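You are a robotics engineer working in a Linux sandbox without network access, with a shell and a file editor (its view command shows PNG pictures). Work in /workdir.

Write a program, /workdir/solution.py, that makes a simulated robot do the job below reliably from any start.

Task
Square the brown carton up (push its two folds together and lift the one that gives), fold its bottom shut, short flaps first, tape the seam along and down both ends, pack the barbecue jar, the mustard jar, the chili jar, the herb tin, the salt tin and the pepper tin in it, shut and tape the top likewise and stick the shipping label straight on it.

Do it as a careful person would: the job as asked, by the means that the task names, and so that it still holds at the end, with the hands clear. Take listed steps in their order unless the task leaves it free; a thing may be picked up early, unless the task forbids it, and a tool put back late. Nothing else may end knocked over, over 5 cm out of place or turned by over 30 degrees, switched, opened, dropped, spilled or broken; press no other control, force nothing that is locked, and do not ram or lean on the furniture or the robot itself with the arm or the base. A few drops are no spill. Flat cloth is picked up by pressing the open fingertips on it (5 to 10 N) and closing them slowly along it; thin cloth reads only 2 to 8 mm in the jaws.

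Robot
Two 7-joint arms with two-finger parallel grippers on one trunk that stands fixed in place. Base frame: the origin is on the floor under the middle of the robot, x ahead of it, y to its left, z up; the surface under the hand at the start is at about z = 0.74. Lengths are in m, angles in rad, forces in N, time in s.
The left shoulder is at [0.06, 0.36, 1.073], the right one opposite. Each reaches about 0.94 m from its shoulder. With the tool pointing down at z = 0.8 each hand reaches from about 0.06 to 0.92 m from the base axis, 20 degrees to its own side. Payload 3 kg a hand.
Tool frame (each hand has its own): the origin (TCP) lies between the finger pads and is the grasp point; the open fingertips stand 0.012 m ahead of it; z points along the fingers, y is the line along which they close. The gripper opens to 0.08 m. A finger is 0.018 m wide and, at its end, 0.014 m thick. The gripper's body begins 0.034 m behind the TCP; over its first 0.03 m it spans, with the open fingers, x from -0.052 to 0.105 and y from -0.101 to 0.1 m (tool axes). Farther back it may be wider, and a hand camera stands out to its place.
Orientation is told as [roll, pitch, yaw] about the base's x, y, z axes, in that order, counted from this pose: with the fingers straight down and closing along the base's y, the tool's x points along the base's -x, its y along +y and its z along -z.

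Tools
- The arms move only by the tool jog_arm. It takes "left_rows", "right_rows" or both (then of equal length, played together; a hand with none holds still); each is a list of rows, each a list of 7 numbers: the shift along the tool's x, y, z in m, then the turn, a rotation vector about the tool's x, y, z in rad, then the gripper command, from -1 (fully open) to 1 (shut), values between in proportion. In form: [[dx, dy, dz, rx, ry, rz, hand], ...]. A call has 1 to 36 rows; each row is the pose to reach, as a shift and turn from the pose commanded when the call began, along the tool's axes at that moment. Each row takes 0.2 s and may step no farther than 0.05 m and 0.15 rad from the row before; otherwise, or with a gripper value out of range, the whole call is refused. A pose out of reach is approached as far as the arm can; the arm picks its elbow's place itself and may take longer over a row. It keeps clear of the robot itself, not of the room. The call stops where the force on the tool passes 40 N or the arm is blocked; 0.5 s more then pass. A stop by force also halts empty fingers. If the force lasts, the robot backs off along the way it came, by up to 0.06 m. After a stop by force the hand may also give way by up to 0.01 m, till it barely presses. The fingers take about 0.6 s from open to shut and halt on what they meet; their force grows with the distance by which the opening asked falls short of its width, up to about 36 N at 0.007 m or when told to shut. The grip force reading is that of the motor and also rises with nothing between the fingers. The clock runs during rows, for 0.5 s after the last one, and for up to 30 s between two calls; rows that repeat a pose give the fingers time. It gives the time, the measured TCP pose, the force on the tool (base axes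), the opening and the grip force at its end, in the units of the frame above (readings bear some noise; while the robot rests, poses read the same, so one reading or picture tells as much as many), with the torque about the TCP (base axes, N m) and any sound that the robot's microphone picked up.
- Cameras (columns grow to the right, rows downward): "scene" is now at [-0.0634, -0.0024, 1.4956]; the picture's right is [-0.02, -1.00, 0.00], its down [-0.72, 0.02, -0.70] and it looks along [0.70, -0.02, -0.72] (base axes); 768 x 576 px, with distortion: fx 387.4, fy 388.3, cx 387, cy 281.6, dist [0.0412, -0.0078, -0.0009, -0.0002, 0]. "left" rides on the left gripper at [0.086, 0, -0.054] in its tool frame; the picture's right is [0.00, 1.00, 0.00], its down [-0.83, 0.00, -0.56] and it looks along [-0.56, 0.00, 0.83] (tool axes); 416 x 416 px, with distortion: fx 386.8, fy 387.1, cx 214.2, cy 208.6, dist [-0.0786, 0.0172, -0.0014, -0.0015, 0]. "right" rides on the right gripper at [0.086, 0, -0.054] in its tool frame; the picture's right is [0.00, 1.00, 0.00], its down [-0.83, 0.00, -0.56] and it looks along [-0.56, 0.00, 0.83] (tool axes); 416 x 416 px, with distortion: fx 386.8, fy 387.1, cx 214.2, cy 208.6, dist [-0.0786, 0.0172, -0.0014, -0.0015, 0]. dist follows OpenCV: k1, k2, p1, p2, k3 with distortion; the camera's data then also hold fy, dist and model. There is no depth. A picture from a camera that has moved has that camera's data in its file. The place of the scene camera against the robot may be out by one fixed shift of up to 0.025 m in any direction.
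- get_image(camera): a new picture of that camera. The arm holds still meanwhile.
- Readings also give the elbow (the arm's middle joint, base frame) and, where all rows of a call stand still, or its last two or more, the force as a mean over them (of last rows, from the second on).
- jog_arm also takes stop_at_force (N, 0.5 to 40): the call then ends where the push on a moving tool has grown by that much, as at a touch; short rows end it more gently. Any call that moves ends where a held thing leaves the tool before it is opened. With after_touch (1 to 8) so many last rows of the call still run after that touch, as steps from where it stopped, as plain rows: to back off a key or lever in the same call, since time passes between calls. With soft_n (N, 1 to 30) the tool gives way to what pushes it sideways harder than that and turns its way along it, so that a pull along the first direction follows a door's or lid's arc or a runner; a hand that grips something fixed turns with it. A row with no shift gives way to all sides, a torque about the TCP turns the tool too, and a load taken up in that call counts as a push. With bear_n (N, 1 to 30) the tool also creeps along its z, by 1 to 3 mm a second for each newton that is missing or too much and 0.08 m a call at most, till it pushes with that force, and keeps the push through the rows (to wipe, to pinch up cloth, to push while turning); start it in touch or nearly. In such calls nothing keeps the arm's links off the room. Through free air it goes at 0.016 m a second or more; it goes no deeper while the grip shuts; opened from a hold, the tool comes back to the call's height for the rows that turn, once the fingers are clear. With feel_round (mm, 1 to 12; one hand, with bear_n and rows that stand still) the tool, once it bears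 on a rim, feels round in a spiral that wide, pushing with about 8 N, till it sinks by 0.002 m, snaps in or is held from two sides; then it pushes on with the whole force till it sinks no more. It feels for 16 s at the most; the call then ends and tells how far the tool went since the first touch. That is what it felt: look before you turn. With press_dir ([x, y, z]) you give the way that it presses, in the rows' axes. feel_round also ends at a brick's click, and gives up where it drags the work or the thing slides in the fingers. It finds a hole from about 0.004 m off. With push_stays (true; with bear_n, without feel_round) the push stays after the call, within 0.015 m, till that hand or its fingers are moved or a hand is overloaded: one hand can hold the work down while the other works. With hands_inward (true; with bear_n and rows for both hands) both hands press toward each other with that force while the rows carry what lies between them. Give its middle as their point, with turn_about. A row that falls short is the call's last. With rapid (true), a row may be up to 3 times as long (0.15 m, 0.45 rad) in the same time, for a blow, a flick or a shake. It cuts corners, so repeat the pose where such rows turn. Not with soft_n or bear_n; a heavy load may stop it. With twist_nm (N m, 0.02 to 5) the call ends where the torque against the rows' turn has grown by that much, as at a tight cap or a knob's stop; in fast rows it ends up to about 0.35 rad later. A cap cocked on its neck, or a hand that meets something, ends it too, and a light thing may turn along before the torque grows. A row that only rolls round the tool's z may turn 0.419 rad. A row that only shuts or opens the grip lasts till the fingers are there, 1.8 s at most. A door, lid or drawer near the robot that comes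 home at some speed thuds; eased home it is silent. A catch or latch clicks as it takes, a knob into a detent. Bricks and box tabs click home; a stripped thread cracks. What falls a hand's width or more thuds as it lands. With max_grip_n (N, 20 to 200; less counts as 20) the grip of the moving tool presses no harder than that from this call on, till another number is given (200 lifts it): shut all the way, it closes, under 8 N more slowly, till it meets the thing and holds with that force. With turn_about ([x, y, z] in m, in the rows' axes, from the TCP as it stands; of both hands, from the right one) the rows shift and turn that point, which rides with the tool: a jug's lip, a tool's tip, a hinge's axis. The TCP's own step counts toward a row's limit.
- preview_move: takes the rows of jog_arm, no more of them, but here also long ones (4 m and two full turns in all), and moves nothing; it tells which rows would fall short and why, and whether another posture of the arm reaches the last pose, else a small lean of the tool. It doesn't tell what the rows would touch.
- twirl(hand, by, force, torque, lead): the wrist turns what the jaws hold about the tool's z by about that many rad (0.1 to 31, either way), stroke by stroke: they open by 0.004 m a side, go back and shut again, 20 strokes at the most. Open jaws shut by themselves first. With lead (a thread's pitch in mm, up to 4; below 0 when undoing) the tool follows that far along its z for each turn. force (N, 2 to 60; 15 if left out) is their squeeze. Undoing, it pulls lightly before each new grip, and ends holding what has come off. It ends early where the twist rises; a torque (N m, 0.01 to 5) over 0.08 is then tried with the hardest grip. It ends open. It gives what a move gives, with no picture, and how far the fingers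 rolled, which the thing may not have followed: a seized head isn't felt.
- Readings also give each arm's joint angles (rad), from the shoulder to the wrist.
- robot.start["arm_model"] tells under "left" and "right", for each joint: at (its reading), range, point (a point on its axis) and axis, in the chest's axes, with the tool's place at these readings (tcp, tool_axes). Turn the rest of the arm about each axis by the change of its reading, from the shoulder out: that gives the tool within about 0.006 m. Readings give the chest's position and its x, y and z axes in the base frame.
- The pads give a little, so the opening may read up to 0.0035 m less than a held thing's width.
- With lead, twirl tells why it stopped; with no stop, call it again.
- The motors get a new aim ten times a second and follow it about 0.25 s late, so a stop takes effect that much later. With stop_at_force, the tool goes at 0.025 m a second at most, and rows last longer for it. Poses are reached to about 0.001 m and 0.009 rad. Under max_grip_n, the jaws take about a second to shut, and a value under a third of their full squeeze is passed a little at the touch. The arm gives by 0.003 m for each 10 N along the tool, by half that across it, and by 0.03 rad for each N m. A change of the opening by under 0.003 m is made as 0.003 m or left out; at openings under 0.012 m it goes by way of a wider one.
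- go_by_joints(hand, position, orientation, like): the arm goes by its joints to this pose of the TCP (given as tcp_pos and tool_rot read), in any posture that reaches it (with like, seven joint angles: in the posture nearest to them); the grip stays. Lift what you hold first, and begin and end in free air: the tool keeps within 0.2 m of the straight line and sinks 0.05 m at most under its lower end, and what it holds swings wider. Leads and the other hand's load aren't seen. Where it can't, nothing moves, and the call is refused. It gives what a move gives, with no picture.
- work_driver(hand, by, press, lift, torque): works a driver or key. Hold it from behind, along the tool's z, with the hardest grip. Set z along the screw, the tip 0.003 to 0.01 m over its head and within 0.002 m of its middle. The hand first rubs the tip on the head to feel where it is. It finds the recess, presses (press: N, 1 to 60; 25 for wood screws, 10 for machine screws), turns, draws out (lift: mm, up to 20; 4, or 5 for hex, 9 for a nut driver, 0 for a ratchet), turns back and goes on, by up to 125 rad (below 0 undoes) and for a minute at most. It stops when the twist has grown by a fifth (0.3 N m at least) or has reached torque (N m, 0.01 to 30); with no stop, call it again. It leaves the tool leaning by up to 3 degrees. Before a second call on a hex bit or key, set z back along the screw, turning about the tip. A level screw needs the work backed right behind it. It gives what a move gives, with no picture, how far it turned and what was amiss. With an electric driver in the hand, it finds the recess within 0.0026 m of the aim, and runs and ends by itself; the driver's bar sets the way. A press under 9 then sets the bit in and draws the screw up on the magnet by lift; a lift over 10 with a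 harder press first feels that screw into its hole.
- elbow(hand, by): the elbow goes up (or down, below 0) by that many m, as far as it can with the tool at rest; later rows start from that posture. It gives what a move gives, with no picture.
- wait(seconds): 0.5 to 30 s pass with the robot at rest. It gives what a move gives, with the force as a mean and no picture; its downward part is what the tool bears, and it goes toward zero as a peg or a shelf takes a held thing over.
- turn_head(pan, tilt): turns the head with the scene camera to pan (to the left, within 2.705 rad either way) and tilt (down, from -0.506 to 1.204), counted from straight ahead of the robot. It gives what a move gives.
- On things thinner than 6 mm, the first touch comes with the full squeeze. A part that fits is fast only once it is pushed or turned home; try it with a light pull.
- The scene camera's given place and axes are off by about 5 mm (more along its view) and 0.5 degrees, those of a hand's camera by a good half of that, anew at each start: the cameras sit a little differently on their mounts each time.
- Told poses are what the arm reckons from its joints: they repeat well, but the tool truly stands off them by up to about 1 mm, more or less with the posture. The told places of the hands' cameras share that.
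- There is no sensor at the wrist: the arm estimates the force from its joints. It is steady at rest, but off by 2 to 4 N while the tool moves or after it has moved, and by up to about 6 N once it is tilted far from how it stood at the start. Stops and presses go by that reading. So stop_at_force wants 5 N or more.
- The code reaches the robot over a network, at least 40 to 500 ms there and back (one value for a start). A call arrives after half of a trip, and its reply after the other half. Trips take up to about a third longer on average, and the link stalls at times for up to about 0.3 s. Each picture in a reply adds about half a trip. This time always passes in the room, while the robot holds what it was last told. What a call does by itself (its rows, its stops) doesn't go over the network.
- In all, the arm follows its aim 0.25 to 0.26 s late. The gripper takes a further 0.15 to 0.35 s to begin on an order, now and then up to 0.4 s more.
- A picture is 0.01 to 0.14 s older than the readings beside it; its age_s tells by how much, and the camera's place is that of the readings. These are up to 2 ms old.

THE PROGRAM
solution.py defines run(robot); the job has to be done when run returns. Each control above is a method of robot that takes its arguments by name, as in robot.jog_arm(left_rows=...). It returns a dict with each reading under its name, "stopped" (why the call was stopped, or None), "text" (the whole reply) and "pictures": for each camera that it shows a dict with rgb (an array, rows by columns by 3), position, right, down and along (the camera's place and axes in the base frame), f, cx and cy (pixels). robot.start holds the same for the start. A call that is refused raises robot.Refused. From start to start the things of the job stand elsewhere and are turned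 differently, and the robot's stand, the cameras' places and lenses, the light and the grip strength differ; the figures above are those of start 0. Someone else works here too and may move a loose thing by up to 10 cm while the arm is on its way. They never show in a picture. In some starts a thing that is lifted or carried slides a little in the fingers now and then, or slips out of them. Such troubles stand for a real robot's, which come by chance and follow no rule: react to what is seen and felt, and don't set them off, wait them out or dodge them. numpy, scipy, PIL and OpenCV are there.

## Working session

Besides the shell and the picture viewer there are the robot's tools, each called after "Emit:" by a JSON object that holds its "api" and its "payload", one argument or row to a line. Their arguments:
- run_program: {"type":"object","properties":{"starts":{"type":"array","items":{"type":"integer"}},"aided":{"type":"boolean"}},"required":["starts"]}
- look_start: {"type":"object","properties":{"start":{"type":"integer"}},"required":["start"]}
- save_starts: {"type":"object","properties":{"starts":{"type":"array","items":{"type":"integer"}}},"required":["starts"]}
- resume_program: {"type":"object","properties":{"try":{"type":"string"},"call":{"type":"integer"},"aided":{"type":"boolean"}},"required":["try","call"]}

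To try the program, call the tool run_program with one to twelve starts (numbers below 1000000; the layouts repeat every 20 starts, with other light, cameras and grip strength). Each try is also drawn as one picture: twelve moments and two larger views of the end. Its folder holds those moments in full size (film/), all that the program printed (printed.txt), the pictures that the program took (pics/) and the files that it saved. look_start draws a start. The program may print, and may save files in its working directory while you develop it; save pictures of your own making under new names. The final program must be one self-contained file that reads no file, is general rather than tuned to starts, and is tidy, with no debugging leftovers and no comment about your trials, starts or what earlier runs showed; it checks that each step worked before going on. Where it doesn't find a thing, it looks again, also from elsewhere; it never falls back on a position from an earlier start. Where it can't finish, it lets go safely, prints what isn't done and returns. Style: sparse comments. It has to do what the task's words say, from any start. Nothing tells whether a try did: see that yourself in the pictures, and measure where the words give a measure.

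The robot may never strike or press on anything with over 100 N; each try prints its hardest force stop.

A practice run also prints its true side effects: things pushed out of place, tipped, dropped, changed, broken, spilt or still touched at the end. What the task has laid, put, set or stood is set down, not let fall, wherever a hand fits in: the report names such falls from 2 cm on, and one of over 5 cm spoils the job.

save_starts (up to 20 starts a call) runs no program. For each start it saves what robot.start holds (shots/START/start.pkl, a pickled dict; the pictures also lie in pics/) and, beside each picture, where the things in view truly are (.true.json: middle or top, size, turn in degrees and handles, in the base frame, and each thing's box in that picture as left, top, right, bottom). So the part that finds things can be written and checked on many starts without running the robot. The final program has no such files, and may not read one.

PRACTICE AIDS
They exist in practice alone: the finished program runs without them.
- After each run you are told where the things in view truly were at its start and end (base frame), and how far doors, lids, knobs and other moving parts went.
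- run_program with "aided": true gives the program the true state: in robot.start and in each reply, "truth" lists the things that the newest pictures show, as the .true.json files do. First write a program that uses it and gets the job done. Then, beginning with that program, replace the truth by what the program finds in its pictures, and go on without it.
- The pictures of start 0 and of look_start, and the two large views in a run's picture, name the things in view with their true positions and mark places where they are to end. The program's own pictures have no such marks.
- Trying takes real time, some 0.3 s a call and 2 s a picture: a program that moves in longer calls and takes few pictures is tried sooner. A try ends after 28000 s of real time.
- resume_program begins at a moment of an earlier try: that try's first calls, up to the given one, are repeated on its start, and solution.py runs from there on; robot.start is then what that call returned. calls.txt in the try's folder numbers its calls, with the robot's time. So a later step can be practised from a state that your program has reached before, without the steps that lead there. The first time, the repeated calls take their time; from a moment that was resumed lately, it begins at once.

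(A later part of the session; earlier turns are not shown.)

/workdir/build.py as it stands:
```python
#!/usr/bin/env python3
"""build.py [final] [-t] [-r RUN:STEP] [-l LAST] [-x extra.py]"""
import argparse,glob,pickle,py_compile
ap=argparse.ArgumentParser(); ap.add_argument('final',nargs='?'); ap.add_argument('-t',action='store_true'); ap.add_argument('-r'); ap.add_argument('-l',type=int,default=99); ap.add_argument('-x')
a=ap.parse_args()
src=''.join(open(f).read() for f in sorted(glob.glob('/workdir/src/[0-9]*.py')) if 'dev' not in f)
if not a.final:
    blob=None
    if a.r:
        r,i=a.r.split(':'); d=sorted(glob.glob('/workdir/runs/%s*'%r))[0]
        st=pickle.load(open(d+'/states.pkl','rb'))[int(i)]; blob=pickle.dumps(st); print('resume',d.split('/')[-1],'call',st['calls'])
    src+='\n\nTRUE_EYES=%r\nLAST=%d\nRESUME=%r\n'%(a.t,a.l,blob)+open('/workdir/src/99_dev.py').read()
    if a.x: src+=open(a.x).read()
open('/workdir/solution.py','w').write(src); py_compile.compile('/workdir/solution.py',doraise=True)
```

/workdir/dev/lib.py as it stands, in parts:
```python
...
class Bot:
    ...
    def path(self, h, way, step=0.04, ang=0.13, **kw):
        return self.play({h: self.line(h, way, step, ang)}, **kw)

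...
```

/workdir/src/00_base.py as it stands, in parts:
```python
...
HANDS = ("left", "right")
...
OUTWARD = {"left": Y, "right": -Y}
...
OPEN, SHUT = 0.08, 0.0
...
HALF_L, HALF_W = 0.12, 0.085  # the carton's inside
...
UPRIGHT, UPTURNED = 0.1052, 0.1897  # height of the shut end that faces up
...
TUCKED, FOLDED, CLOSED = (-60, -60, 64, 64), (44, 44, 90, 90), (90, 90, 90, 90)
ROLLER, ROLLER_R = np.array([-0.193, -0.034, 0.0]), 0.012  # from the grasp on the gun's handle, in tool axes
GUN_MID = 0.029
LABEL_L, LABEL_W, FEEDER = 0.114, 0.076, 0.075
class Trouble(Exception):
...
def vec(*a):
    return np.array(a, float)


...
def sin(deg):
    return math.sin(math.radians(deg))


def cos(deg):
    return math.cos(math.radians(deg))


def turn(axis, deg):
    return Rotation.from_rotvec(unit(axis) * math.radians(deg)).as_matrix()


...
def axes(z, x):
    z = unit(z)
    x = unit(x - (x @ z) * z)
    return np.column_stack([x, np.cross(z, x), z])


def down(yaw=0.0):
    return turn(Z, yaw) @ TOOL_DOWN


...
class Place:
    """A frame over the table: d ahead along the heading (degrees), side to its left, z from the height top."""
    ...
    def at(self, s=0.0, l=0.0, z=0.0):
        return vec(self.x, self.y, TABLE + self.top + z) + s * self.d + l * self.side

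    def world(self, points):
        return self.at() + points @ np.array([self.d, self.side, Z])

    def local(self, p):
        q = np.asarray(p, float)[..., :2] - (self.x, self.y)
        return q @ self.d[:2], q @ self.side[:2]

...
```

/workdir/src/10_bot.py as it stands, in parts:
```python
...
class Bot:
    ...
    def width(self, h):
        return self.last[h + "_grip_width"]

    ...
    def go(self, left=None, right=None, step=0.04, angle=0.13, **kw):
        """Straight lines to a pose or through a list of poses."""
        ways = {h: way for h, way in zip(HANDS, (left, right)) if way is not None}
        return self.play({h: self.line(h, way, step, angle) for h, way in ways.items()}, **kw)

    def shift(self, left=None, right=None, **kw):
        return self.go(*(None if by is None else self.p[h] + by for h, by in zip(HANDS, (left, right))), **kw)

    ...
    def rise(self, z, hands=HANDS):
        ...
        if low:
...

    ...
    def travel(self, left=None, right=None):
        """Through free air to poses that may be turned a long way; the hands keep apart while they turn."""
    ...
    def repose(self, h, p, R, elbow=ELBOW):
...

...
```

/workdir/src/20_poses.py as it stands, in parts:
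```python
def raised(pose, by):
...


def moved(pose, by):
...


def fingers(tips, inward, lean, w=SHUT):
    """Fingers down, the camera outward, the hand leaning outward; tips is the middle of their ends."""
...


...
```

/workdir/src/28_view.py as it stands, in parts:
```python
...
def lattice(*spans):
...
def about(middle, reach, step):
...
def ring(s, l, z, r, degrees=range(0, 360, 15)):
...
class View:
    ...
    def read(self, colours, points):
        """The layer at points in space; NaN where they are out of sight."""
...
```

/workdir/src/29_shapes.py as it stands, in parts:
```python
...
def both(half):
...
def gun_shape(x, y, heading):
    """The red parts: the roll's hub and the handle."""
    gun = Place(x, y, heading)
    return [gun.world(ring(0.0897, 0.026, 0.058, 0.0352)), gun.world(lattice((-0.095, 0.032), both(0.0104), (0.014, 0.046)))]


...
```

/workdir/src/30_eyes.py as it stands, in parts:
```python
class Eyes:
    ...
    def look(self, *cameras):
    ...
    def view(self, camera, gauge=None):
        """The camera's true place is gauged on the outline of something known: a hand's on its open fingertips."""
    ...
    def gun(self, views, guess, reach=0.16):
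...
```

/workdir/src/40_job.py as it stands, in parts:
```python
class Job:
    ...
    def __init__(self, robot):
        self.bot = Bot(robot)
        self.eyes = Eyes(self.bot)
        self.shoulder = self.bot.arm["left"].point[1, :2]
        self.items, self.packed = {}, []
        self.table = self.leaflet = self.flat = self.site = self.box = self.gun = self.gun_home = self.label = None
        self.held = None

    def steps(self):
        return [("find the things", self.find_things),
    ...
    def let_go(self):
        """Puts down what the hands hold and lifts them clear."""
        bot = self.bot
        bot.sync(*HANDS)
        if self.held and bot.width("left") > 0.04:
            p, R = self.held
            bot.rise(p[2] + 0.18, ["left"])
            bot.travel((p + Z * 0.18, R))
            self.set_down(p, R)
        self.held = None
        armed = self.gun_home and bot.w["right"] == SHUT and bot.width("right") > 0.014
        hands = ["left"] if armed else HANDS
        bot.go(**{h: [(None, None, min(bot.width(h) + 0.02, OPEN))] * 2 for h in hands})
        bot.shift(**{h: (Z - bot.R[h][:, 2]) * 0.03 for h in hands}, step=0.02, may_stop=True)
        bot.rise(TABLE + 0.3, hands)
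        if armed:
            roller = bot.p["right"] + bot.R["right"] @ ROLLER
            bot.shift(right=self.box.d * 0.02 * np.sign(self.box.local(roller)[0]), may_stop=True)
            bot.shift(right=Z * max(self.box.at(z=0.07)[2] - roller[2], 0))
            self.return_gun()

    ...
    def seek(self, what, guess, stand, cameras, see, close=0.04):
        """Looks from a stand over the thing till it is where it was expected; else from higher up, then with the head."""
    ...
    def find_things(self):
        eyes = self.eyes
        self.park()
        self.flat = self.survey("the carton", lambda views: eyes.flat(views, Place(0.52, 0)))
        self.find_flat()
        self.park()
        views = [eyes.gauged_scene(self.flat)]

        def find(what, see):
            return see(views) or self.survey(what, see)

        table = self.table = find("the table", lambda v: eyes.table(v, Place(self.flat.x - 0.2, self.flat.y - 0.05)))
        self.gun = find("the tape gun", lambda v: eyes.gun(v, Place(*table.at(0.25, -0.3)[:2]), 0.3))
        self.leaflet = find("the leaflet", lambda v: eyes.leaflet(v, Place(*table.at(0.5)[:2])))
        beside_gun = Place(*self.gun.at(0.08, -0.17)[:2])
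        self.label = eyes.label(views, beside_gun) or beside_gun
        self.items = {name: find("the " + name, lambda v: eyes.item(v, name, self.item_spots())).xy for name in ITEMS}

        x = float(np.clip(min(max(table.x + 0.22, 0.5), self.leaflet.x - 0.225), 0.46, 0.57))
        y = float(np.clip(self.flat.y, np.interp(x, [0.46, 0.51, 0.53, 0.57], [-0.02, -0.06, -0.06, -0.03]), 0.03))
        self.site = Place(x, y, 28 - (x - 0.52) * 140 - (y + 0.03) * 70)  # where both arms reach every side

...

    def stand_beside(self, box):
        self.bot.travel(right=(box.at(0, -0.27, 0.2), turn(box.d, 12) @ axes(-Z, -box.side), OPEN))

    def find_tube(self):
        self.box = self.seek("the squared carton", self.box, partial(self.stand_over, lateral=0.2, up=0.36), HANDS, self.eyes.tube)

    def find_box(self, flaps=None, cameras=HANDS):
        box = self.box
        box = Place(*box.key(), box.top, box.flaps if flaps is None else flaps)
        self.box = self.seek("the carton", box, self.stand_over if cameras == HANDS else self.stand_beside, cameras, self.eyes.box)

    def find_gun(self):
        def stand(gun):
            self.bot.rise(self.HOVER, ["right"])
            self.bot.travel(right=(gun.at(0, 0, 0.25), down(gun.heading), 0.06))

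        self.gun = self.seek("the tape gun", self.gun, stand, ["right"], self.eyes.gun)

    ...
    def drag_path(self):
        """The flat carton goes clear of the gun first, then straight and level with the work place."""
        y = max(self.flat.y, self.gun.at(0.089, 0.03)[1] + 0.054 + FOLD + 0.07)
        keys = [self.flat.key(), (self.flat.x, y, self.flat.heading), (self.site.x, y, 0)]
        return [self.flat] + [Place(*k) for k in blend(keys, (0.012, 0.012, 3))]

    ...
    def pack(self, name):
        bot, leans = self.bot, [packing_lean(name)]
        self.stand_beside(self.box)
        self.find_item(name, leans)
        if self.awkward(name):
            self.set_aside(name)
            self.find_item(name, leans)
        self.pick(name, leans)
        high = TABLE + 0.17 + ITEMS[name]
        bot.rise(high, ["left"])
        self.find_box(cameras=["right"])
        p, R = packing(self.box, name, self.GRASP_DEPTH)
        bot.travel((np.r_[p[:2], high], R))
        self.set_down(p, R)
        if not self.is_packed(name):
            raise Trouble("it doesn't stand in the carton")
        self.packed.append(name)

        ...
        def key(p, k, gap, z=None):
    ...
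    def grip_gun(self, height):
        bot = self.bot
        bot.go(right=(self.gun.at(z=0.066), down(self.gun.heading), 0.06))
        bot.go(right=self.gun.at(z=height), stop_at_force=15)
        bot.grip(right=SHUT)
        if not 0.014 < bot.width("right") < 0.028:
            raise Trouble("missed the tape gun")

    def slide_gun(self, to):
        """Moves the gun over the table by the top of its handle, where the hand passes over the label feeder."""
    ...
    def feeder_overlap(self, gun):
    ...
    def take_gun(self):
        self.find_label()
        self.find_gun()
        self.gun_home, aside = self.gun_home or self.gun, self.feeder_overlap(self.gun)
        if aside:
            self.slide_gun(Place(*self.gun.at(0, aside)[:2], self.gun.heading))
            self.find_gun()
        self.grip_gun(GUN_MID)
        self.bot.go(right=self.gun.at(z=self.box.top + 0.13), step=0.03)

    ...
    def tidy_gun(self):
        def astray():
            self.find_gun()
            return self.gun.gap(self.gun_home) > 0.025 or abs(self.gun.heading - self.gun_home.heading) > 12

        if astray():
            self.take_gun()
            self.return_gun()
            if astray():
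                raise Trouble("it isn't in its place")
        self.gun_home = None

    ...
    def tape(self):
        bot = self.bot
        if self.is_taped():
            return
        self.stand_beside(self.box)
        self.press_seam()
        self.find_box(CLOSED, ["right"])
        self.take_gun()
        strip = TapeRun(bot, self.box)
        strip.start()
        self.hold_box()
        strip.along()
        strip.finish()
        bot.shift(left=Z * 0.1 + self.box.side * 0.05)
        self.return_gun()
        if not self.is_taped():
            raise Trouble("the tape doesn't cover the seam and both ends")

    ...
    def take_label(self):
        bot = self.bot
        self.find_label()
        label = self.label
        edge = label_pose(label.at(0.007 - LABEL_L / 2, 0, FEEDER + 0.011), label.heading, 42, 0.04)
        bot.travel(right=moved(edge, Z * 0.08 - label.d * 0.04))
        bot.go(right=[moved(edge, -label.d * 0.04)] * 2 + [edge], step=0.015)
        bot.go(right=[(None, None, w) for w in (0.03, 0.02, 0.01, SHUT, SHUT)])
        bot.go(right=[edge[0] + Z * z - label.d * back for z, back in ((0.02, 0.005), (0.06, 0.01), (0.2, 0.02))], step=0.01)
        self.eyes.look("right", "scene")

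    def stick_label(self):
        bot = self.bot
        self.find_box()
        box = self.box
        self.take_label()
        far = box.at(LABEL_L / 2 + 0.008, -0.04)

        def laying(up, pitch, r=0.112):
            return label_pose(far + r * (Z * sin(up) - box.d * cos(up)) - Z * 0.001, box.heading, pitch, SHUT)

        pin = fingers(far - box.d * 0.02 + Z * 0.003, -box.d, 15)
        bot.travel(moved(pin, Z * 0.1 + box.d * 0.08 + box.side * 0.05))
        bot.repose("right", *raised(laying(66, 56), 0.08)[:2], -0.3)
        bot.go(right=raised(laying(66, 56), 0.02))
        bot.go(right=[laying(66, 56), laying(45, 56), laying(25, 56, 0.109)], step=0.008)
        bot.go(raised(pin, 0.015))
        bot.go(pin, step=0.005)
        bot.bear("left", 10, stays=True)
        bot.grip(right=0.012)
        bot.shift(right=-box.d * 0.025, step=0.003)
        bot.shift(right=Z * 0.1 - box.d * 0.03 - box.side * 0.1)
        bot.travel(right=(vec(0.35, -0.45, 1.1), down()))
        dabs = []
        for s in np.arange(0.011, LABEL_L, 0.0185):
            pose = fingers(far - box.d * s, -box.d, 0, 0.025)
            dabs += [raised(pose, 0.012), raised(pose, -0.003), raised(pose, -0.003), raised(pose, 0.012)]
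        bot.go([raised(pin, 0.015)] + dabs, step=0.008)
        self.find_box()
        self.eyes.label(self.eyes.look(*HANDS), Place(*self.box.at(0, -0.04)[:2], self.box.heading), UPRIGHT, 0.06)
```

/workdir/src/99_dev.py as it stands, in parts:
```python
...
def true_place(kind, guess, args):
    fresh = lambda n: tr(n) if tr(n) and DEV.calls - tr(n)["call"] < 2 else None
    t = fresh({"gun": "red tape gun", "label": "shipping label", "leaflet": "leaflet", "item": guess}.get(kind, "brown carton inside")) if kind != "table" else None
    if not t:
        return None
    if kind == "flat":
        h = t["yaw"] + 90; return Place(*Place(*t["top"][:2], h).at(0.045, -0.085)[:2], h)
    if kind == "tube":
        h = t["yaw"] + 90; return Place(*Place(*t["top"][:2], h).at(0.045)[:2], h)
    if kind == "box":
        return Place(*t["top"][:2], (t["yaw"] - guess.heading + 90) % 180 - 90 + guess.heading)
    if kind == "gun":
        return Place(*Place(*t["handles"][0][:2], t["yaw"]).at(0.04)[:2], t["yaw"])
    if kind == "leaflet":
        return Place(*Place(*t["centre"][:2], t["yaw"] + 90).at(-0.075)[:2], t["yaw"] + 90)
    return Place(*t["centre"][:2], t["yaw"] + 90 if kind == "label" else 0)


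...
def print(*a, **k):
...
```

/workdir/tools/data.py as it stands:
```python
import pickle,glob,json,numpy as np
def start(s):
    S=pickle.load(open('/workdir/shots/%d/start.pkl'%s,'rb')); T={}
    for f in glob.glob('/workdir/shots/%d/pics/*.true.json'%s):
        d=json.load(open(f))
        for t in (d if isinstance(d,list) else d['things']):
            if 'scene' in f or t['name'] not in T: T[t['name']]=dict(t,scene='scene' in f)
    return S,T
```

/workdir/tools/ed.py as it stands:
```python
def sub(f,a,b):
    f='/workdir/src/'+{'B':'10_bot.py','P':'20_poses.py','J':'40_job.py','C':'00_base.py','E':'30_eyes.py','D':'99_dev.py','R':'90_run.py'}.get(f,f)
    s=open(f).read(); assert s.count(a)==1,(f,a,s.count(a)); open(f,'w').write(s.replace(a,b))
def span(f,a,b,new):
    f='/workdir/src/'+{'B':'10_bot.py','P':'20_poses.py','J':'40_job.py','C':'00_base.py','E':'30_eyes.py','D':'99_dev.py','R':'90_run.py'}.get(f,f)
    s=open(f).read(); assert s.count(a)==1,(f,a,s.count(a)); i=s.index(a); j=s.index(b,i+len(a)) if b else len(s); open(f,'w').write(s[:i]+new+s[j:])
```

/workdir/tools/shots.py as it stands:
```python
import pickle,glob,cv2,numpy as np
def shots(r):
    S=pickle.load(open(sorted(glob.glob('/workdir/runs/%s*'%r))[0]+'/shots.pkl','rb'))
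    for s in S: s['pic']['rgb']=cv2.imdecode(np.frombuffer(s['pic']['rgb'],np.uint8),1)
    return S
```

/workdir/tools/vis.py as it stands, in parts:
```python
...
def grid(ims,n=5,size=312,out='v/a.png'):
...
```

```bash
cd /workdir
for s in 0 1; do n=$(grep -n 'take_label' runs/055_start$s/log.txt | head -1 | cut -d: -f1); sed -n "$((n+4)),$((n+19))p" runs/055_start$s/log.txt | sed 's/  */ /g; s/[^ ]*>\([a-z_]*:[0-9]*\) /\1 /; s/\([ \[-]\)0\./\1./g' | cut -c1-170; echo; done; python3 - <<'E'
import sys; sys.path.insert(0,'/workdir/tools')
from vis import *
S=[s for s in shots('055_start1') if s['step'].startswith('stick')]
print([(s['cam'],s.get('what')) for s in S])
ims=[s['pic']['rgb'] if s['cam']!='scene' else s['pic']['rgb'][50:350,380:680] for s in S[2:]]
grid(ims[:8],4,340)
E
```

```text
 602 1065.5 take_label:1414 | r [ .561 -.483 .906] F[-2 -2 -2] w0.0400 q[-.4 .1 .2 2.4 2.6 .2 -1.2]
 603 1066.3 take_label:1414 | r [ .562 -.483 .906] F[-2 -2 -2] w0.0400 q[-.4 .2 .2 2.4 2.6 .2 -1.2]
 604 1069.0 take_label:1415 | r [ .602 -.484 .826] F[-2 2 -3] w0.0400 q[-.4 .4 .2 2.2 2.8 .3 -1.4]
 605 1071.4 take_label:1416 | r [ .604 -.484 .834] F[-3 1 14] w0.0027 q[-.4 .4 .2 2.2 2.8 .4 -1.4]
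 606 1076.7 take_label:1417 | r [ .582 -.483 1.026] F[-1 0 -2] w0.0003 q[-.5 -.1 .4 2.4 1.9 .1 -.4]
 609 1080.3 stick_label:1431 | l [.658 .063 .959] F[ 0 0 -1] w0.0000 q[ .2 .6 .3 1.5 . 1.2 -2.4]
 610 1081.2 stick_label:1431 | l [.659 .062 .959] F[ 0 0 -2] w0.0000 q[ .2 .6 .3 1.5 . 1.3 -2.3]
!! stick the label on: it found no way there; nothing moved
 612 1082.9 let_go:873 | l [.658 .062 .959] F[ 0 0 -2] w0.0200 q[ .2 .6 .3 1.5 . 1.3 -2.3] | r [ .582 -.483 1.026] F[-2 -1 -3] w0.0203 q[-.5 -.1 .4 2.4 1.9 .1 -.4]
 613 1084.9 let_go:874 | l [.666 .065 1.018] F[2 0 0] w0.0200 q[ .2 .6 .3 1.4 . 1.4 -2.3] | r [ .559 -.482 1.075] F[-1 -1 -2] w0.0203 q[-.5 -.3 .4 2.5 1.5 .2 .1]
 614 1085.7 let_go:875 | l [.667 .065 1.04 ] F[ 2 1 -1] w0.0200 q[ .2 .6 .3 1.3 . 1.4 -2.3]
 615 1091.5 stand_over:946 | l [.485 .164 1.062] F[ 3 -1 0] w0.0798 q[ .2 -.2 .2 2.3 .1 1. -.8] | r [ .601 -.147 1.061] F[ 0 -1 -3] w0.0800 q[-.2 .1 .6 2. -.1 1.1 -1.5]
 616 1093.0 stand_over:946 | r [ .6 -.147 1.061] F[-1 2 -3] w0.0800 q[ .2 .1 .2 2. -. 1.1 -1.5]
 617 1093.9 stand_over:946 | l [.485 .163 1.062] F[3 0 0] w0.0798 q[ .2 -.2 .2 2.3 .1 1. -.8] | r [ .6 -.147 1.061] F[-1 1 -3] w0.0800 q[ .2 .1 .2 2. -. 1.1 -1.5]
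 see box [ .542 .008 20.646] S0.84 .84 [91. 91. 90. 90.] | bw=92.2 lw=87.8 rw=87.8
 620 1098.0 seek:891 | r [ .614 -.484 .996] F[ 1 2 -2] w0.0600 q[-.1 .1 -.1 2.1 . .9 -.2]

 593 1115.8 take_label:1414 | r [ .537 -.555 .906] F[-1 0 0] w0.0399 q[-.6 .1 .3 2.4 2.6 .3 -1.2]
 594 1116.8 take_label:1414 | r [ .536 -.556 .905] F[-2 2 0] w0.0399 q[-.6 .1 .3 2.4 2.6 .3 -1.2]
 595 1119.5 take_label:1415 | r [ .576 -.562 .826] F[-2 3 0] w0.0399 q[-.5 .4 .2 2.2 2.7 .3 -1.4]
 596 1121.8 take_label:1416 | r [ .577 -.562 .831] F[-2 3 10] w0.0038 q[-.5 .4 .2 2.2 2.7 .4 -1.4]
 597 1127.1 take_label:1417 | r [ .556 -.559 1.025] F[-2 3 -2] w0.0003 q[-.6 -.1 .3 2.4 1.9 .1 -.4]
 600 1131.9 stick_label:1431 | l [.674 .022 .959] F[ 1 3 -1] w0.0000 q[ .2 .7 .3 1.3 -. 1.3 -2.3]
 601 1132.8 stick_label:1431 | l [.674 .023 .959] F[1 4 0] w0.0000 q[ .2 .7 .3 1.3 . 1.3 -2.3]
 602 1137.0 stick_label:1432 | r [ .592 -.063 1.026] F[ 0 1 -4] w0.0003 q[ .7 .1 -.3 2.3 -.3 .2 2. ]
 603 1138.3 stick_label:1433 | r [ .593 -.063 .966] F[-2 2 -1] w0.0003 q[ .9 .2 -.4 2.4 -.2 -. 1.9]
 604 1141.9 stick_label:1434 | r [ .543 -.084 .89 ] F[ 2 3 -1] w0.0003 q[ 1. .3 -.5 2.5 -.1 -.3 1.9]
 605 1144.2 stick_label:1435 | l [ .618 -.052 .875] F[-2 1 0] w0.0000 q[ .3 .8 .3 1.4 -. 1.1 -2.2]
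 606 1146.1 stick_label:1436 | l [ .618 -.052 .86 ] F[0 2 0] w0.0000 q[ .3 .8 .4 1.4 -.1 1.1 -2.1]
 607 1147.8 stick_label:1437 | l [ .618 -.053 .859] F[-2 4 9] w0.0000 q[ .2 .9 .5 1.4 -.2 1.1 -2.1]
 608 1149.1 stick_label:1438 | r [ .542 -.084 .891] F[-1 1 -1] w0.0123 q[ 1. .3 -.5 2.5 -.1 -.3 1.9]
 609 1151.8 stick_label:1439 | r [ .52 -.092 .89 ] F[-1 4 -1] w0.0123 q[ 1.1 .3 -.5 2.6 -. -.3 1.8]
 610 1154.9 stick_label:1440 | r [ .528 -.196 .99 ] F[-2 3 -2] w0.0123 q[ 2.4 .3 -1.9 2.6 1.3 .2 .5]

[('left', 'box'), ('right', 'box'), ('right', 'label'), ('right', None), ('scene', None), ('left', 'box'), ('right', 'box'), ('left', 'label'), ('right', 'label')]
```

View /workdir/v/a.png

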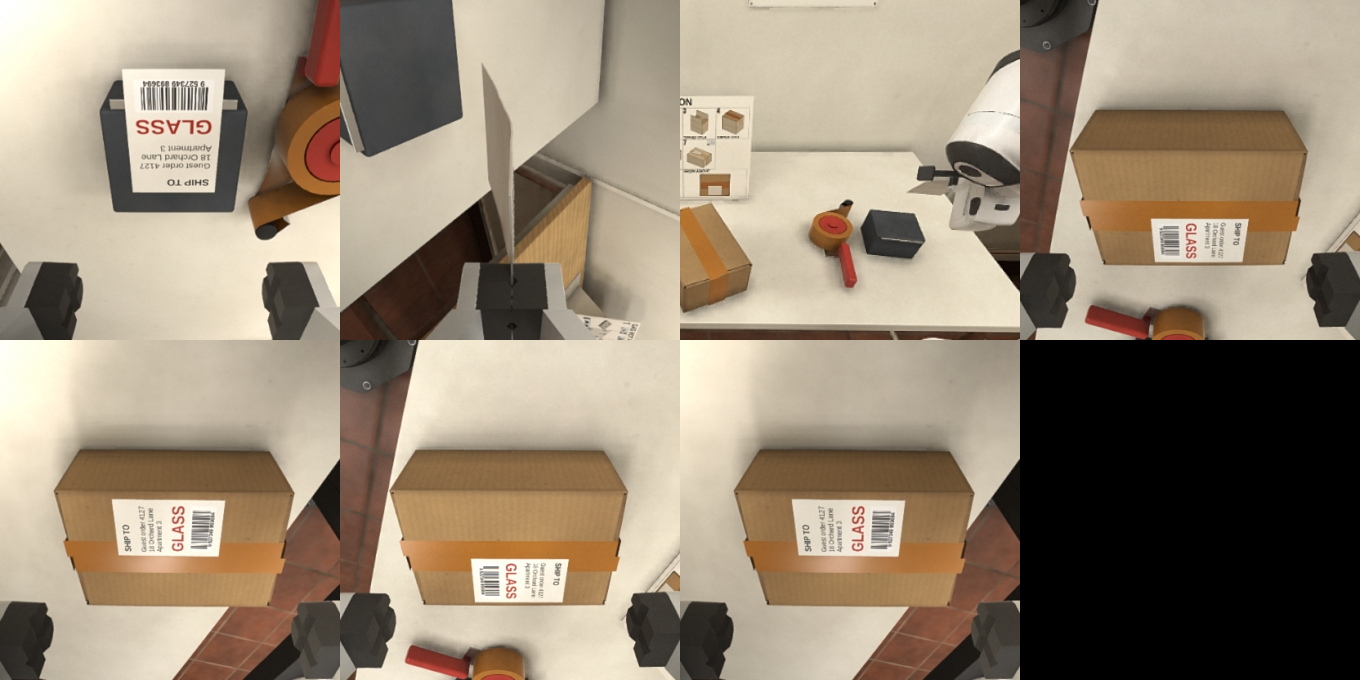

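```bash
cd /workdir && cat > /tmp/e.py <<'E'
import sys; sys.path.insert(0,'/workdir/tools')
from ed import *
sub('C','ROLLER, ROLLER_R = np.array([-0.193, -0.034, 0.0]), 0.012  # from the grasp on the gun\'s handle, in tool axes',
 'ROLLER, ROLLER_R = np.array([-0.1745, -0.034, 0.0]), 0.012  # in tool axes; the gun is held close to its heavy head')
sub('29_shapes.py','ring(0.0897, 0.026, 0.058, 0.0352)), gun.world(lattice((-0.095, 0.032)','ring(0.0677, 0.026, 0.058, 0.0352)), gun.world(lattice((-0.117, 0.01)')
sub('J','self.gun.at(0.08, -0.17)','self.gun.at(0.058, -0.17)')
sub('J','self.gun.at(0.089, 0.03)','self.gun.at(0.071, 0.03)')
sub('J','gun.at(0, 0, 0.25), down(gun.heading), 0.06','gun.at(-0.02, 0, 0.25), down(gun.heading), 0.06')
sub('D','t["yaw"]).at(0.04)[:2]','t["yaw"]).at(0.0585)[:2]')
sub('J','''            raise Trouble("missed the tape gun")
''','''            raise Trouble("missed the tape gun")
        self.gun_home = self.gun_home or self.gun
''')
sub('J','        self.gun_home, aside = self.gun_home or self.gun, self.feeder_overlap(self.gun)\n','        aside = self.feeder_overlap(self.gun)\n')
sub('J','''        if astray():
            self.take_gun()''','''        if self.gun_home and astray():
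            self.take_gun()''')
sub('J','        self.held = None\n\n    def steps','        self.held, self.has_label = None, False\n\n    def steps')
sub('J','''        hands = ["left"] if armed else HANDS
        bot.go(**{h: [(None, None, min(bot.width(h) + 0.02, OPEN))] * 2 for h in hands})
''','''        hands = ["left"] if armed else HANDS
        bot.go(**{h: [(None, None, min(bot.width(h) + 0.02, OPEN))] * 2 for h in (["left"] if self.has_label else hands)})
''')
span('J','    def stand_beside(self, box):','    def find_tube','''    def stand_beside(self, box, hand="right"):
        out = box.side * OUTWARD[hand][1]
        self.bot.rise(box.at(z=0.1)[2], [hand])
        self.bot.travel(**{hand: (box.at(z=0.2) + out * 0.27, axes(-Z * cos(12) - out * sin(12), out), OPEN)})

''')
span('J','    def find_box(self','    def find_gun','''    def find_box(self, flaps=None, hand=None):
        box = Place(*self.box.key(), self.box.top, self.box.flaps if flaps is None else flaps)
        stand, cameras = (partial(self.stand_beside, hand=hand), [hand]) if hand else (self.stand_over, HANDS)
        self.box = self.seek("the carton", box, stand, cameras, self.eyes.box)

''')
sub('J','self.find_box(cameras=["right"])','self.find_box(hand="right")')
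sub('J','self.find_box(CLOSED, ["right"])','self.find_box(CLOSED, "right")')
span('J','        self.eyes.look("right", "scene")\n','        far = box.at','''        view = self.eyes.view("right")
        if np.mean(view.read("dark", label.world(lattice(about(0.02, 0.03, 0.005), both(0.02), [FEEDER]))) < 0.3) > 0.6:
            raise Trouble("it stayed on the feeder")
        self.has_label = True

    def lay_label(self):
        """Its far end first; the left hand pins that while the right one slides off the near end."""
        bot = self.bot
        self.find_box(hand="left")
        box = self.box
''')
span('J','        bot.travel(moved(pin, Z * 0.1','        bot.go(right=raised(laying(66, 56), 0.02))','''        bot.repose("right", *raised(laying(66, 56), 0.08)[:2], -0.3)
        bot.travel(moved(pin, Z * 0.1 + box.d * 0.08 + box.side * 0.05))
''')
sub('J','''        bot.shift(right=-box.d * 0.025, step=0.003)
''','''        self.has_label = False
        bot.shift(right=-box.d * 0.025, step=0.003)
''')
span('J','        dabs = []',None,'''        bot.go(raised(pin, 0.015))

    def label_on_box(self):
        self.find_box()
        box = self.box
        label = self.eyes.label(self.eyes.look(*HANDS), Place(*box.at(0, -0.04)[:2], box.heading), UPRIGHT, 0.06)
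        return label if label and np.all(np.abs(box.local(label.xy)) < (HALF_L, HALF_W)) else None

    def press_label(self, label):
        dabs = []
        for s in about(0, 0.045, 0.015)[::-1]:
            pose = fingers(label.at(s, 0, UPRIGHT), -label.d, 0, 0.025)
            dabs += [raised(pose, 0.012), raised(pose, -0.003), raised(pose, -0.003), raised(pose, 0.012)]
        self.bot.travel(raised(dabs[0], 0.08), (vec(0.35, -0.45, 1.1), down()))
        self.bot.go(raised(dabs[0], 0.01))
        self.bot.go(dabs, step=0.008)

    def stick_label(self):
        if self.has_label or not self.label_on_box():
            if not self.has_label:
                self.take_label()
            self.lay_label()
            self.press_label(Place(*self.box.at(0, -0.04)[:2], self.box.heading))
        label = self.label_on_box()
        if not label or abs(label.heading - self.box.heading) > 6:
            raise Trouble("it doesn't lie straight on the carton")
''')
E
python3 /tmp/e.py; sed -n '/def lay_label/,/def label_on_box/p' src/40_job.py; python3 - <<'E'
import sys; sys.path.insert(0,'/workdir/tools')
from vis import *
b=Place(0.5,0,20,0.1); out=-b.side
print(turn(b.d,12)@axes(-Z,-b.side)-axes(-Z * cos(12) - out * sin(12), out))
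E
```

```text
    def lay_label(self):
        """Its far end first; the left hand pins that while the right one slides off the near end."""
        bot = self.bot
        self.find_box(hand="left")
        box = self.box
        far = box.at(LABEL_L / 2 + 0.008, -0.04)

        def laying(up, pitch, r=0.112):
            return label_pose(far + r * (Z * sin(up) - box.d * cos(up)) - Z * 0.001, box.heading, pitch, SHUT)

        pin = fingers(far - box.d * 0.02 + Z * 0.003, -box.d, 15)
        bot.repose("right", *raised(laying(66, 56), 0.08)[:2], -0.3)
        bot.travel(moved(pin, Z * 0.1 + box.d * 0.08 + box.side * 0.05))
        bot.go(right=raised(laying(66, 56), 0.02))
        bot.go(right=[laying(66, 56), laying(45, 56), laying(25, 56, 0.109)], step=0.008)
        bot.go(raised(pin, 0.015))
        bot.go(pin, step=0.005)
        bot.bear("left", 10, stays=True)
        bot.grip(right=0.012)
        self.has_label = False
        bot.shift(right=-box.d * 0.025, step=0.003)
        bot.shift(right=Z * 0.1 - box.d * 0.03 - box.side * 0.1)
        bot.travel(right=(vec(0.35, -0.45, 1.1), down()))
        bot.go(raised(pin, 0.015))

    def label_on_box(self):
[[ 0.  0.  0.]
 [ 0.  0. -0.]
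 [ 0. -0.  0.]]
```

```bash
cd /workdir && cat > /tmp/e.py <<'E'
import sys; sys.path.insert(0,'/workdir/tools')
from ed import *
span('J','    def stick_label(self):','        label = self.label_on_box()','''    def stick_label(self):
        if not self.has_label and not self.label_on_box():
            self.take_label()
        if self.has_label:
            self.lay_label()
        self.press_label(Place(*self.box.at(0, -0.04)[:2], self.box.heading))
''')
E
python3 /tmp/e.py; ./build.py -r 055_start3:19
cat > tools/L.sh <<'E'
#!/bin/bash
# L.sh RUN PATTERN [before] [after] [width]: log lines round the first match
f=$(ls -d /workdir/runs/$1*/ | head -1)log.txt
n=$(grep -n -- "$2" $f | sed -n "${6:-1}p" | cut -d: -f1); a=$((n-${3:-0})); [ $a -lt 1 ] && a=1
sed -n "$a,$((n+${4:-10}))p" $f | sed 's/  */ /g; s/\[ /[/g; s/ \]/]/g; s/\([ \[-]\)0\./\1./g; s/[^ ]*>\([a-z_]*:[0-9]*\) /\1 /; s/the force on the tool changed by as much as was asked.*/TOUCH/' | cut -c1-${5:-200}
E
chmod +x tools/L.sh
```

```text
resume 055_start3 call 566
```

Emit:
{"api": "resume_program", "payload": {
  "try": "055_start3",
  "call": 566,
  "aided": true
}}

```text
start 3: the program ran to its end; ended at 1198 s after 54 calls; force stops 0; side effects: none; picture: runs/058_start3/film.png
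truly, at the start (base frame, m): barbecue jar middle [0.417, 0.307, 0.777], turned 112.0 degrees; brown carton inside top [0.54, 0.135, 0.828], turned -90.0 degrees; mustard jar middle [0.588, 0.349, 0.777], turned -132.0 degrees; chili jar middle [0.678, 0.365, 0.777], turned 127.0 degrees; herb tin middle [0.502, 0.483, 0.769], turned -10.0 degrees; salt tin middle [0.583, 0.492, 0.769], turned 86.0 degrees; pepper tin middle [0.663, 0.483, 0.769], turned -163.0 degrees; shipping label middle [0.66, -0.41, 0.815], turned -90.0 degrees; brown carton back bottom flap middle [0.491, -0.035, 0.752], turned to 0.0 degrees (shut 90.0, open 0.0); brown carton back wall middle [0.585, -0.035, 0.752], turned to 178.0 degrees (shut 90.0, open 0.0); brown carton front bottom flap middle [0.491, 0.135, 0.742], turned to 0.0 degrees (shut 90.0, open 0.0); brown carton back top flap middle [0.679, -0.035, 0.752], turned to 0.0 degrees (shut 90.0, open 0.0); brown carton left bottom flap middle [0.495, 0.17, 0.749], turned to 0.0 degrees (shut 90.0, open 0.0); brown carton left wall middle [0.585, 0.17, 0.749], turned to 2.0 degrees (shut 90.0, open 0.0); brown carton front top flap middle [0.679, 0.135, 0.742], turned to 0.0 degrees (shut 90.0, open 0.0); brown carton left top flap middle [0.675, 0.17, 0.749], turned to 0.0 degrees (shut 90.0, open 0.0)
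truly, at the end (base frame, m): brown carton middle [0.549, 0.114, 0.792], turned 16.0 degrees; shipping label middle [0.594, -0.008, 0.845], turned -74.0 degrees
truly, parts that move: brown carton back bottom flap turns from 90 (shut) to 0 (open) degrees: 0 at the start, -109.6 to 90.3 on the way, 90 at the end; brown carton back wall turns from 90 (shut) to 0 (open) degrees: 178 at the start, 47.4 to 178 on the way, 92.2 at the end; brown carton front bottom flap turns from 90 (shut) to 0 (open) degrees: 0 at the start, -111.8 to 90.3 on the way, 90 at the end; brown carton back top flap turns from 90 (shut) to 0 (open) degrees: 0 at the start, -110.6 to 90.3 on the way, 90.2 at the end; brown carton left bottom flap turns from 90 (shut) to 0 (open) degrees: 0 at the start, -0.2 to 110.4 on the way, 89.7 at the end; brown carton left wall turns from 90 (shut) to 0 (open) degrees: 2 at the start, 2 to 132.6 on the way, 87.8 at the end; brown carton front top flap turns from 90 (shut) to 0 (open) degrees: 0 at the start, -112.2 to 90.3 on the way, 90.2 at the end; brown carton left top flap turns from 90 (shut) to 0 (open) degrees: 0 at the start, -121.6 to 102.6 on the way, 89.9 at the end
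END take the hands away
```

```bash
cd /workdir && tools/L.sh 058 lay_label 8 26 170; grep "see label" runs/058*/log.txt; ./build.py -r 055_start7:6
```

```text
 576 1102.2 take_label:1417 | r [.569 -.41 .906] F[5 -3 -1] w0.0399 q[.2 .1 -.3 2.4 2.9 .2 -1.3]
 577 1103.2 take_label:1417 | r [.57 -.408 .906] F[4 -3 -2] w0.0399 q[.2 .1 -.3 2.4 2.9 .2 -1.3]
 578 1106.0 take_label:1418 | r [.61 -.408 .826] F[3 -3 -3] w0.0399 q[.4 .5 -.4 2.3 2.8 .4 -1.1]
 579 1108.5 take_label:1419 | r [.611 -.409 .831] F[4 -3 9] w0.0032 q[.4 .4 -.5 2.3 2.8 .4 -1.1]
 580 1113.8 take_label:1420 | r [.59 -.408 1.026] F[4 -2 -2] w0.0001 q[.4 -. -.4 2.3 2.4 -.1 -.8]
 582 1115.7 stand_beside:951 | l [.505 .292 1.046] F[-1 1 1] w0.0800 q[.1 -.3 -. 2.5 .2 .9 -1.4]
 583 1116.7 stand_beside:951 | l [.504 .292 1.044] F[0 1 2] w0.0800 q[.1 -.3 -. 2.5 .2 .9 -1.3]
 see box [.576 .03 15.844] S0.82 .82 err 3 mm -.2 deg [90. 90. 90. 90.] | 
 585 1121.9 lay_label:1437 | r [.606 -.004 1.026] F[3 -3 -2] w0.0001 q[1.5 .3 -.9 2.2 .1 .2 1.9]
 586 1125.1 lay_label:1438 | l [.696 .297 .958] F[-1 0 3] w0.0000 q[.1 .5 -. 1.6 .1 1.3 -2.8]
 587 1127.9 lay_label:1438 | l [.698 .074 .959] F[0 3 1] w0.0000 q[. .8 .5 1.3 -.2 1.4 -2.4]
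 588 1129.0 lay_label:1439 | r [.606 -.003 .967] F[4 -3 -2] w0.0001 q[1.4 .4 -.8 2.2 .3 .1 1.8]
 589 1132.6 lay_label:1440 | r [.555 -.018 .89] F[7 -1 0] w0.0001 q[1.3 .5 -.6 2.3 .4 -.1 1.7]
 590 1134.2 lay_label:1441 | l [.634 .004 .873] F[1 0 1] w0.0000 q[.1 .8 .5 1.5 -.2 1.1 -2.2]
 591 1136.4 lay_label:1442 | l [.635 .004 .86] F[-2 1 4] w0.0000 q[-.1 .9 .8 1.5 -.5 1.2 -2.1]
 592 1138.0 lay_label:1443 | l [.635 .003 .86] F[-3 2 9] w0.0000 q[-.1 1. .9 1.5 -.5 1.2 -2.1]
 593 1139.5 lay_label:1444 | r [.554 -.018 .891] F[5 -1 0] w0.0122 q[1.3 .5 -.6 2.3 .4 -.1 1.7]
 594 1142.1 lay_label:1446 | r [.531 -.025 .891] F[2 -2 -1] w0.0122 q[1.4 .4 -.6 2.4 .5 -.2 1.7]
 595 1143.8 lay_label:1447 | r [.528 -.129 .991] F[4 -1 -4] w0.0122 q[2.4 .2 -1.8 2.6 .7 . 1.3]
 596 1145.6 lay_label:1448 | r [.528 -.296 .992] F[4 -2 -1] w0.0122 q[2.5 .3 -2.2 2.7 1.3 .2 .4]
 597 1150.4 lay_label:1448 | r [.35 -.45 1.102] F[1 -1 -2] w0.0122 q[2.1 1. -2.5 2.7 .5 1.4 -.8]
 598 1151.3 lay_label:1448 | r [.35 -.45 1.1] F[2 -1 -2] w0.0122 q[2.1 1. -2.5 2.7 .5 1.4 -.8]
 599 1152.3 lay_label:1449 | l [.632 .005 .871] F[0 1 1] w0.0000 q[-.1 1. .9 1.5 -.5 1.2 -2.1]
 600 1156.8 press_label:1462 | l [.63 .004 .945] F[0 0 1] w0.0250 q[-.2 .7 .9 1.7 -.6 1.1 -1.9] | r [.35 -.45 1.1] F[2 -1 -2] w0.0122 q[1.9 1.1 -2.5 2.7 .6 1.5 -.9]
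 601 1158.3 press_label:1462 | l [.63 .003 .948] F[-1 2 2] w0.0250 q[.1 .6 .6 1.7 -.3 1. -2.1]
 602 1159.9 press_label:1462 | l [.63 .004 .948] F[0 1 0] w0.0250 q[.4 .5 .2 1.7 -.1 1. -2.2]
 603 1160.8 press_label:1462 | l [.63 .004 .948] F[0 1 0] w0.0250 q[.4 .5 .2 1.7 -.1 1. -2.2] | r [.35 -.45 1.1] F[1 -1 -2] w0.0122 q[1.9 1.1 -2.4 2.7 .6 1.5 -.9]
 604 1162.2 press_label:1463 | l [.63 .003 .877] F[-1 0 0] w0.0250 q[.4 .6 .2 1.7 -.2 .8 -2.2]
 605 1170.2 press_label:1464 | l [.566 -.015 .868] F[0 -1 1] w0.0250 q[.4 .5 .2 1.9 -.2 .7 -2.1]
 606 1173.7 press_label:1464 | l [.544 -.021 .868] F[1 2 0] w0.0250 q[.4 .5 .2 2. -.2 .7 -2.1]
 607 1175.1 stand_over:945 | l [.544 -.021 .961] F[-2 1 -1] w0.0250 q[.4 .3 .3 1.9 -.1 .9 -2.1]
 608 1179.7 stand_over:946 | l [.531 .188 1.061] F[1 2 2] w0.0800 q[.2 -.1 .1 2.2 . 1. -1.] | r [.622 -.129 1.062] F[2 -3 -1] w0.0796 q[1.4 .4 -1.1 1.8 .4 1.1 -1.7]
 609 1181.5 stand_over:946 | r [.621 -.129 1.06] F[2 -2 -1] w0.0796 q[1. .2 -.6 1.9 .1 1.1 -1.6]
 610 1183.2 stand_over:946 | r [.622 -.129 1.062] F[2 -1 -1] w0.0796 q[.6 .2 -.2 1.8 . 1.1 -1.5]
 611 1184.8 stand_over:946 | r [.621 -.129 1.061] F[1 1 -2] w0.0796 q[.3 .2 .1 1.9 -. 1.1 -1.4]
   see label  NONE L0.34 S0.14 0.14  
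   see label  [ 0.659 -0.41  -0.351] L0.69 S0.67 0.67 err 0 mm -0.4 deg 
   see label  [ 0.593 -0.008 15.665] S0.86 0.86 err 0 mm -0.3 deg 
resume 055_start7 call 212
```

Emit:
{"api": "resume_program", "payload": {
  "try": "055_start7",
  "call": 212,
  "aided": true
}}

```text
start 7: the program ran to its end; ended at 919 s after 305 calls; force stops 0; side effects: none; picture: runs/059_start7/film.png
truly, at the start (base frame, m): brown carton middle [0.635, 0.035, 0.742], turned -90.0 degrees; barbecue jar middle [0.475, 0.208, 0.777], turned 119.0 degrees; brown carton inside top [0.59, 0.035, 0.828], turned -90.0 degrees; mustard jar middle [0.526, 0.408, 0.777], turned 84.0 degrees; chili jar middle [0.788, 0.212, 0.777], turned 158.0 degrees; herb tin middle [0.491, 0.33, 0.769], turned 177.0 degrees; salt tin middle [0.621, 0.337, 0.769], turned -174.0 degrees; pepper tin middle [0.824, 0.04, 0.769], turned -138.0 degrees; shipping label middle [0.71, -0.51, 0.815], turned -90.0 degrees; brown carton back bottom flap middle [0.541, -0.135, 0.752], turned to 0.0 degrees (shut 90.0, open 0.0); brown carton front bottom flap middle [0.541, 0.035, 0.742], turned to 0.0 degrees (shut 90.0, open 0.0); brown carton right bottom flap middle [0.545, -0.17, 0.745], turned to -0.0 degrees (shut 90.0, open 0.0); brown carton left bottom flap middle [0.545, 0.07, 0.749], turned to 0.0 degrees (shut 90.0, open 0.0); brown carton back wall middle [0.635, -0.135, 0.752], turned to 178.0 degrees (shut 90.0, open 0.0); brown carton left wall middle [0.635, 0.07, 0.749], turned to 2.0 degrees (shut 90.0, open 0.0)
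truly, at the end (base frame, m): brown carton middle [0.532, 0.06, 0.876], turned -156.0 degrees; barbecue jar middle [0.627, 0.439, 0.777], turned 117.0 degrees; brown carton inside top [0.567, -0.02, 0.921], turned -156.0 degrees; mustard jar middle [0.526, 0.408, 0.777], turned 84.0 degrees; chili jar middle [0.788, 0.246, 0.777], turned 160.0 degrees; herb tin middle [0.491, 0.33, 0.769], turned 177.0 degrees; salt tin middle [0.648, 0.339, 0.769], turned -174.0 degrees; pepper tin middle [0.798, 0.347, 0.769], turned -141.0 degrees; shipping label middle [0.71, -0.51, 0.815], turned -90.0 degrees; brown carton right bottom flap middle [0.498, -0.049, 0.923], turned to 90.0 degrees (shut 90.0, open 0.0); brown carton left bottom flap middle [0.643, 0.012, 0.923], turned to 90.0 degrees (shut 90.0, open 0.0); brown carton right wall middle [0.459, -0.068, 0.876], turned to 91.8 degrees (shut 90.0, open 0.0); brown carton left wall middle [0.681, 0.031, 0.876], turned to 91.8 degrees (shut 90.0, open 0.0); brown carton front bottom flap middle [0.55, 0.02, 0.927], turned to 90.3 degrees (shut 90.0, open 0.0); brown carton back bottom flap middle [0.59, -0.057, 0.927], turned to 90.2 degrees (shut 90.0, open 0.0); brown carton back wall middle [0.608, -0.097, 0.876], turned to 88.2 degrees (shut 90.0, open 0.0)
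truly, parts that move: brown carton back bottom flap turns from 90 (shut) to 0 (open) degrees: 0 at the start, 0 to 90.3 on the way, 90.2 at the end; brown carton front bottom flap turns from 90 (shut) to 0 (open) degrees: 0 at the start, 0 to 90.3 on the way, 90.3 at the end; brown carton right bottom flap turns from 90 (shut) to 0 (open) degrees: -0 at the start, -0 to 90 on the way, 90 at the end; brown carton left bottom flap turns from 90 (shut) to 0 (open) degrees: 0 at the start, 0 to 90 on the way, 90 at the end; brown carton back wall turns from 90 (shut) to 0 (open) degrees: 178 at the start, 88 to 178 on the way, 88.2 at the end; brown carton left wall turns from 90 (shut) to 0 (open) degrees: 2 at the start, 2 to 92.1 on the way, 91.8 at the end; brown carton right wall turns from 90 (shut) to 0 (open) degrees: 89 at the start, 89 to 92.1 on the way, 91.8 at the end; brown carton front top flap turns from 90 (shut) to 0 (open) degrees: -0.1 at the start, -0.2 to 1.7 on the way, 0.8 at the end
tape the bottom: the roller doesn't find the carton
tape the bottom: the tape doesn't cover the seam and both ends
tape the bottom: the tape doesn't cover the seam and both ends
tape the bottom: the tape doesn't cover the seam and both ends
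FAILED in tape the bottom Trouble('gave up')
```

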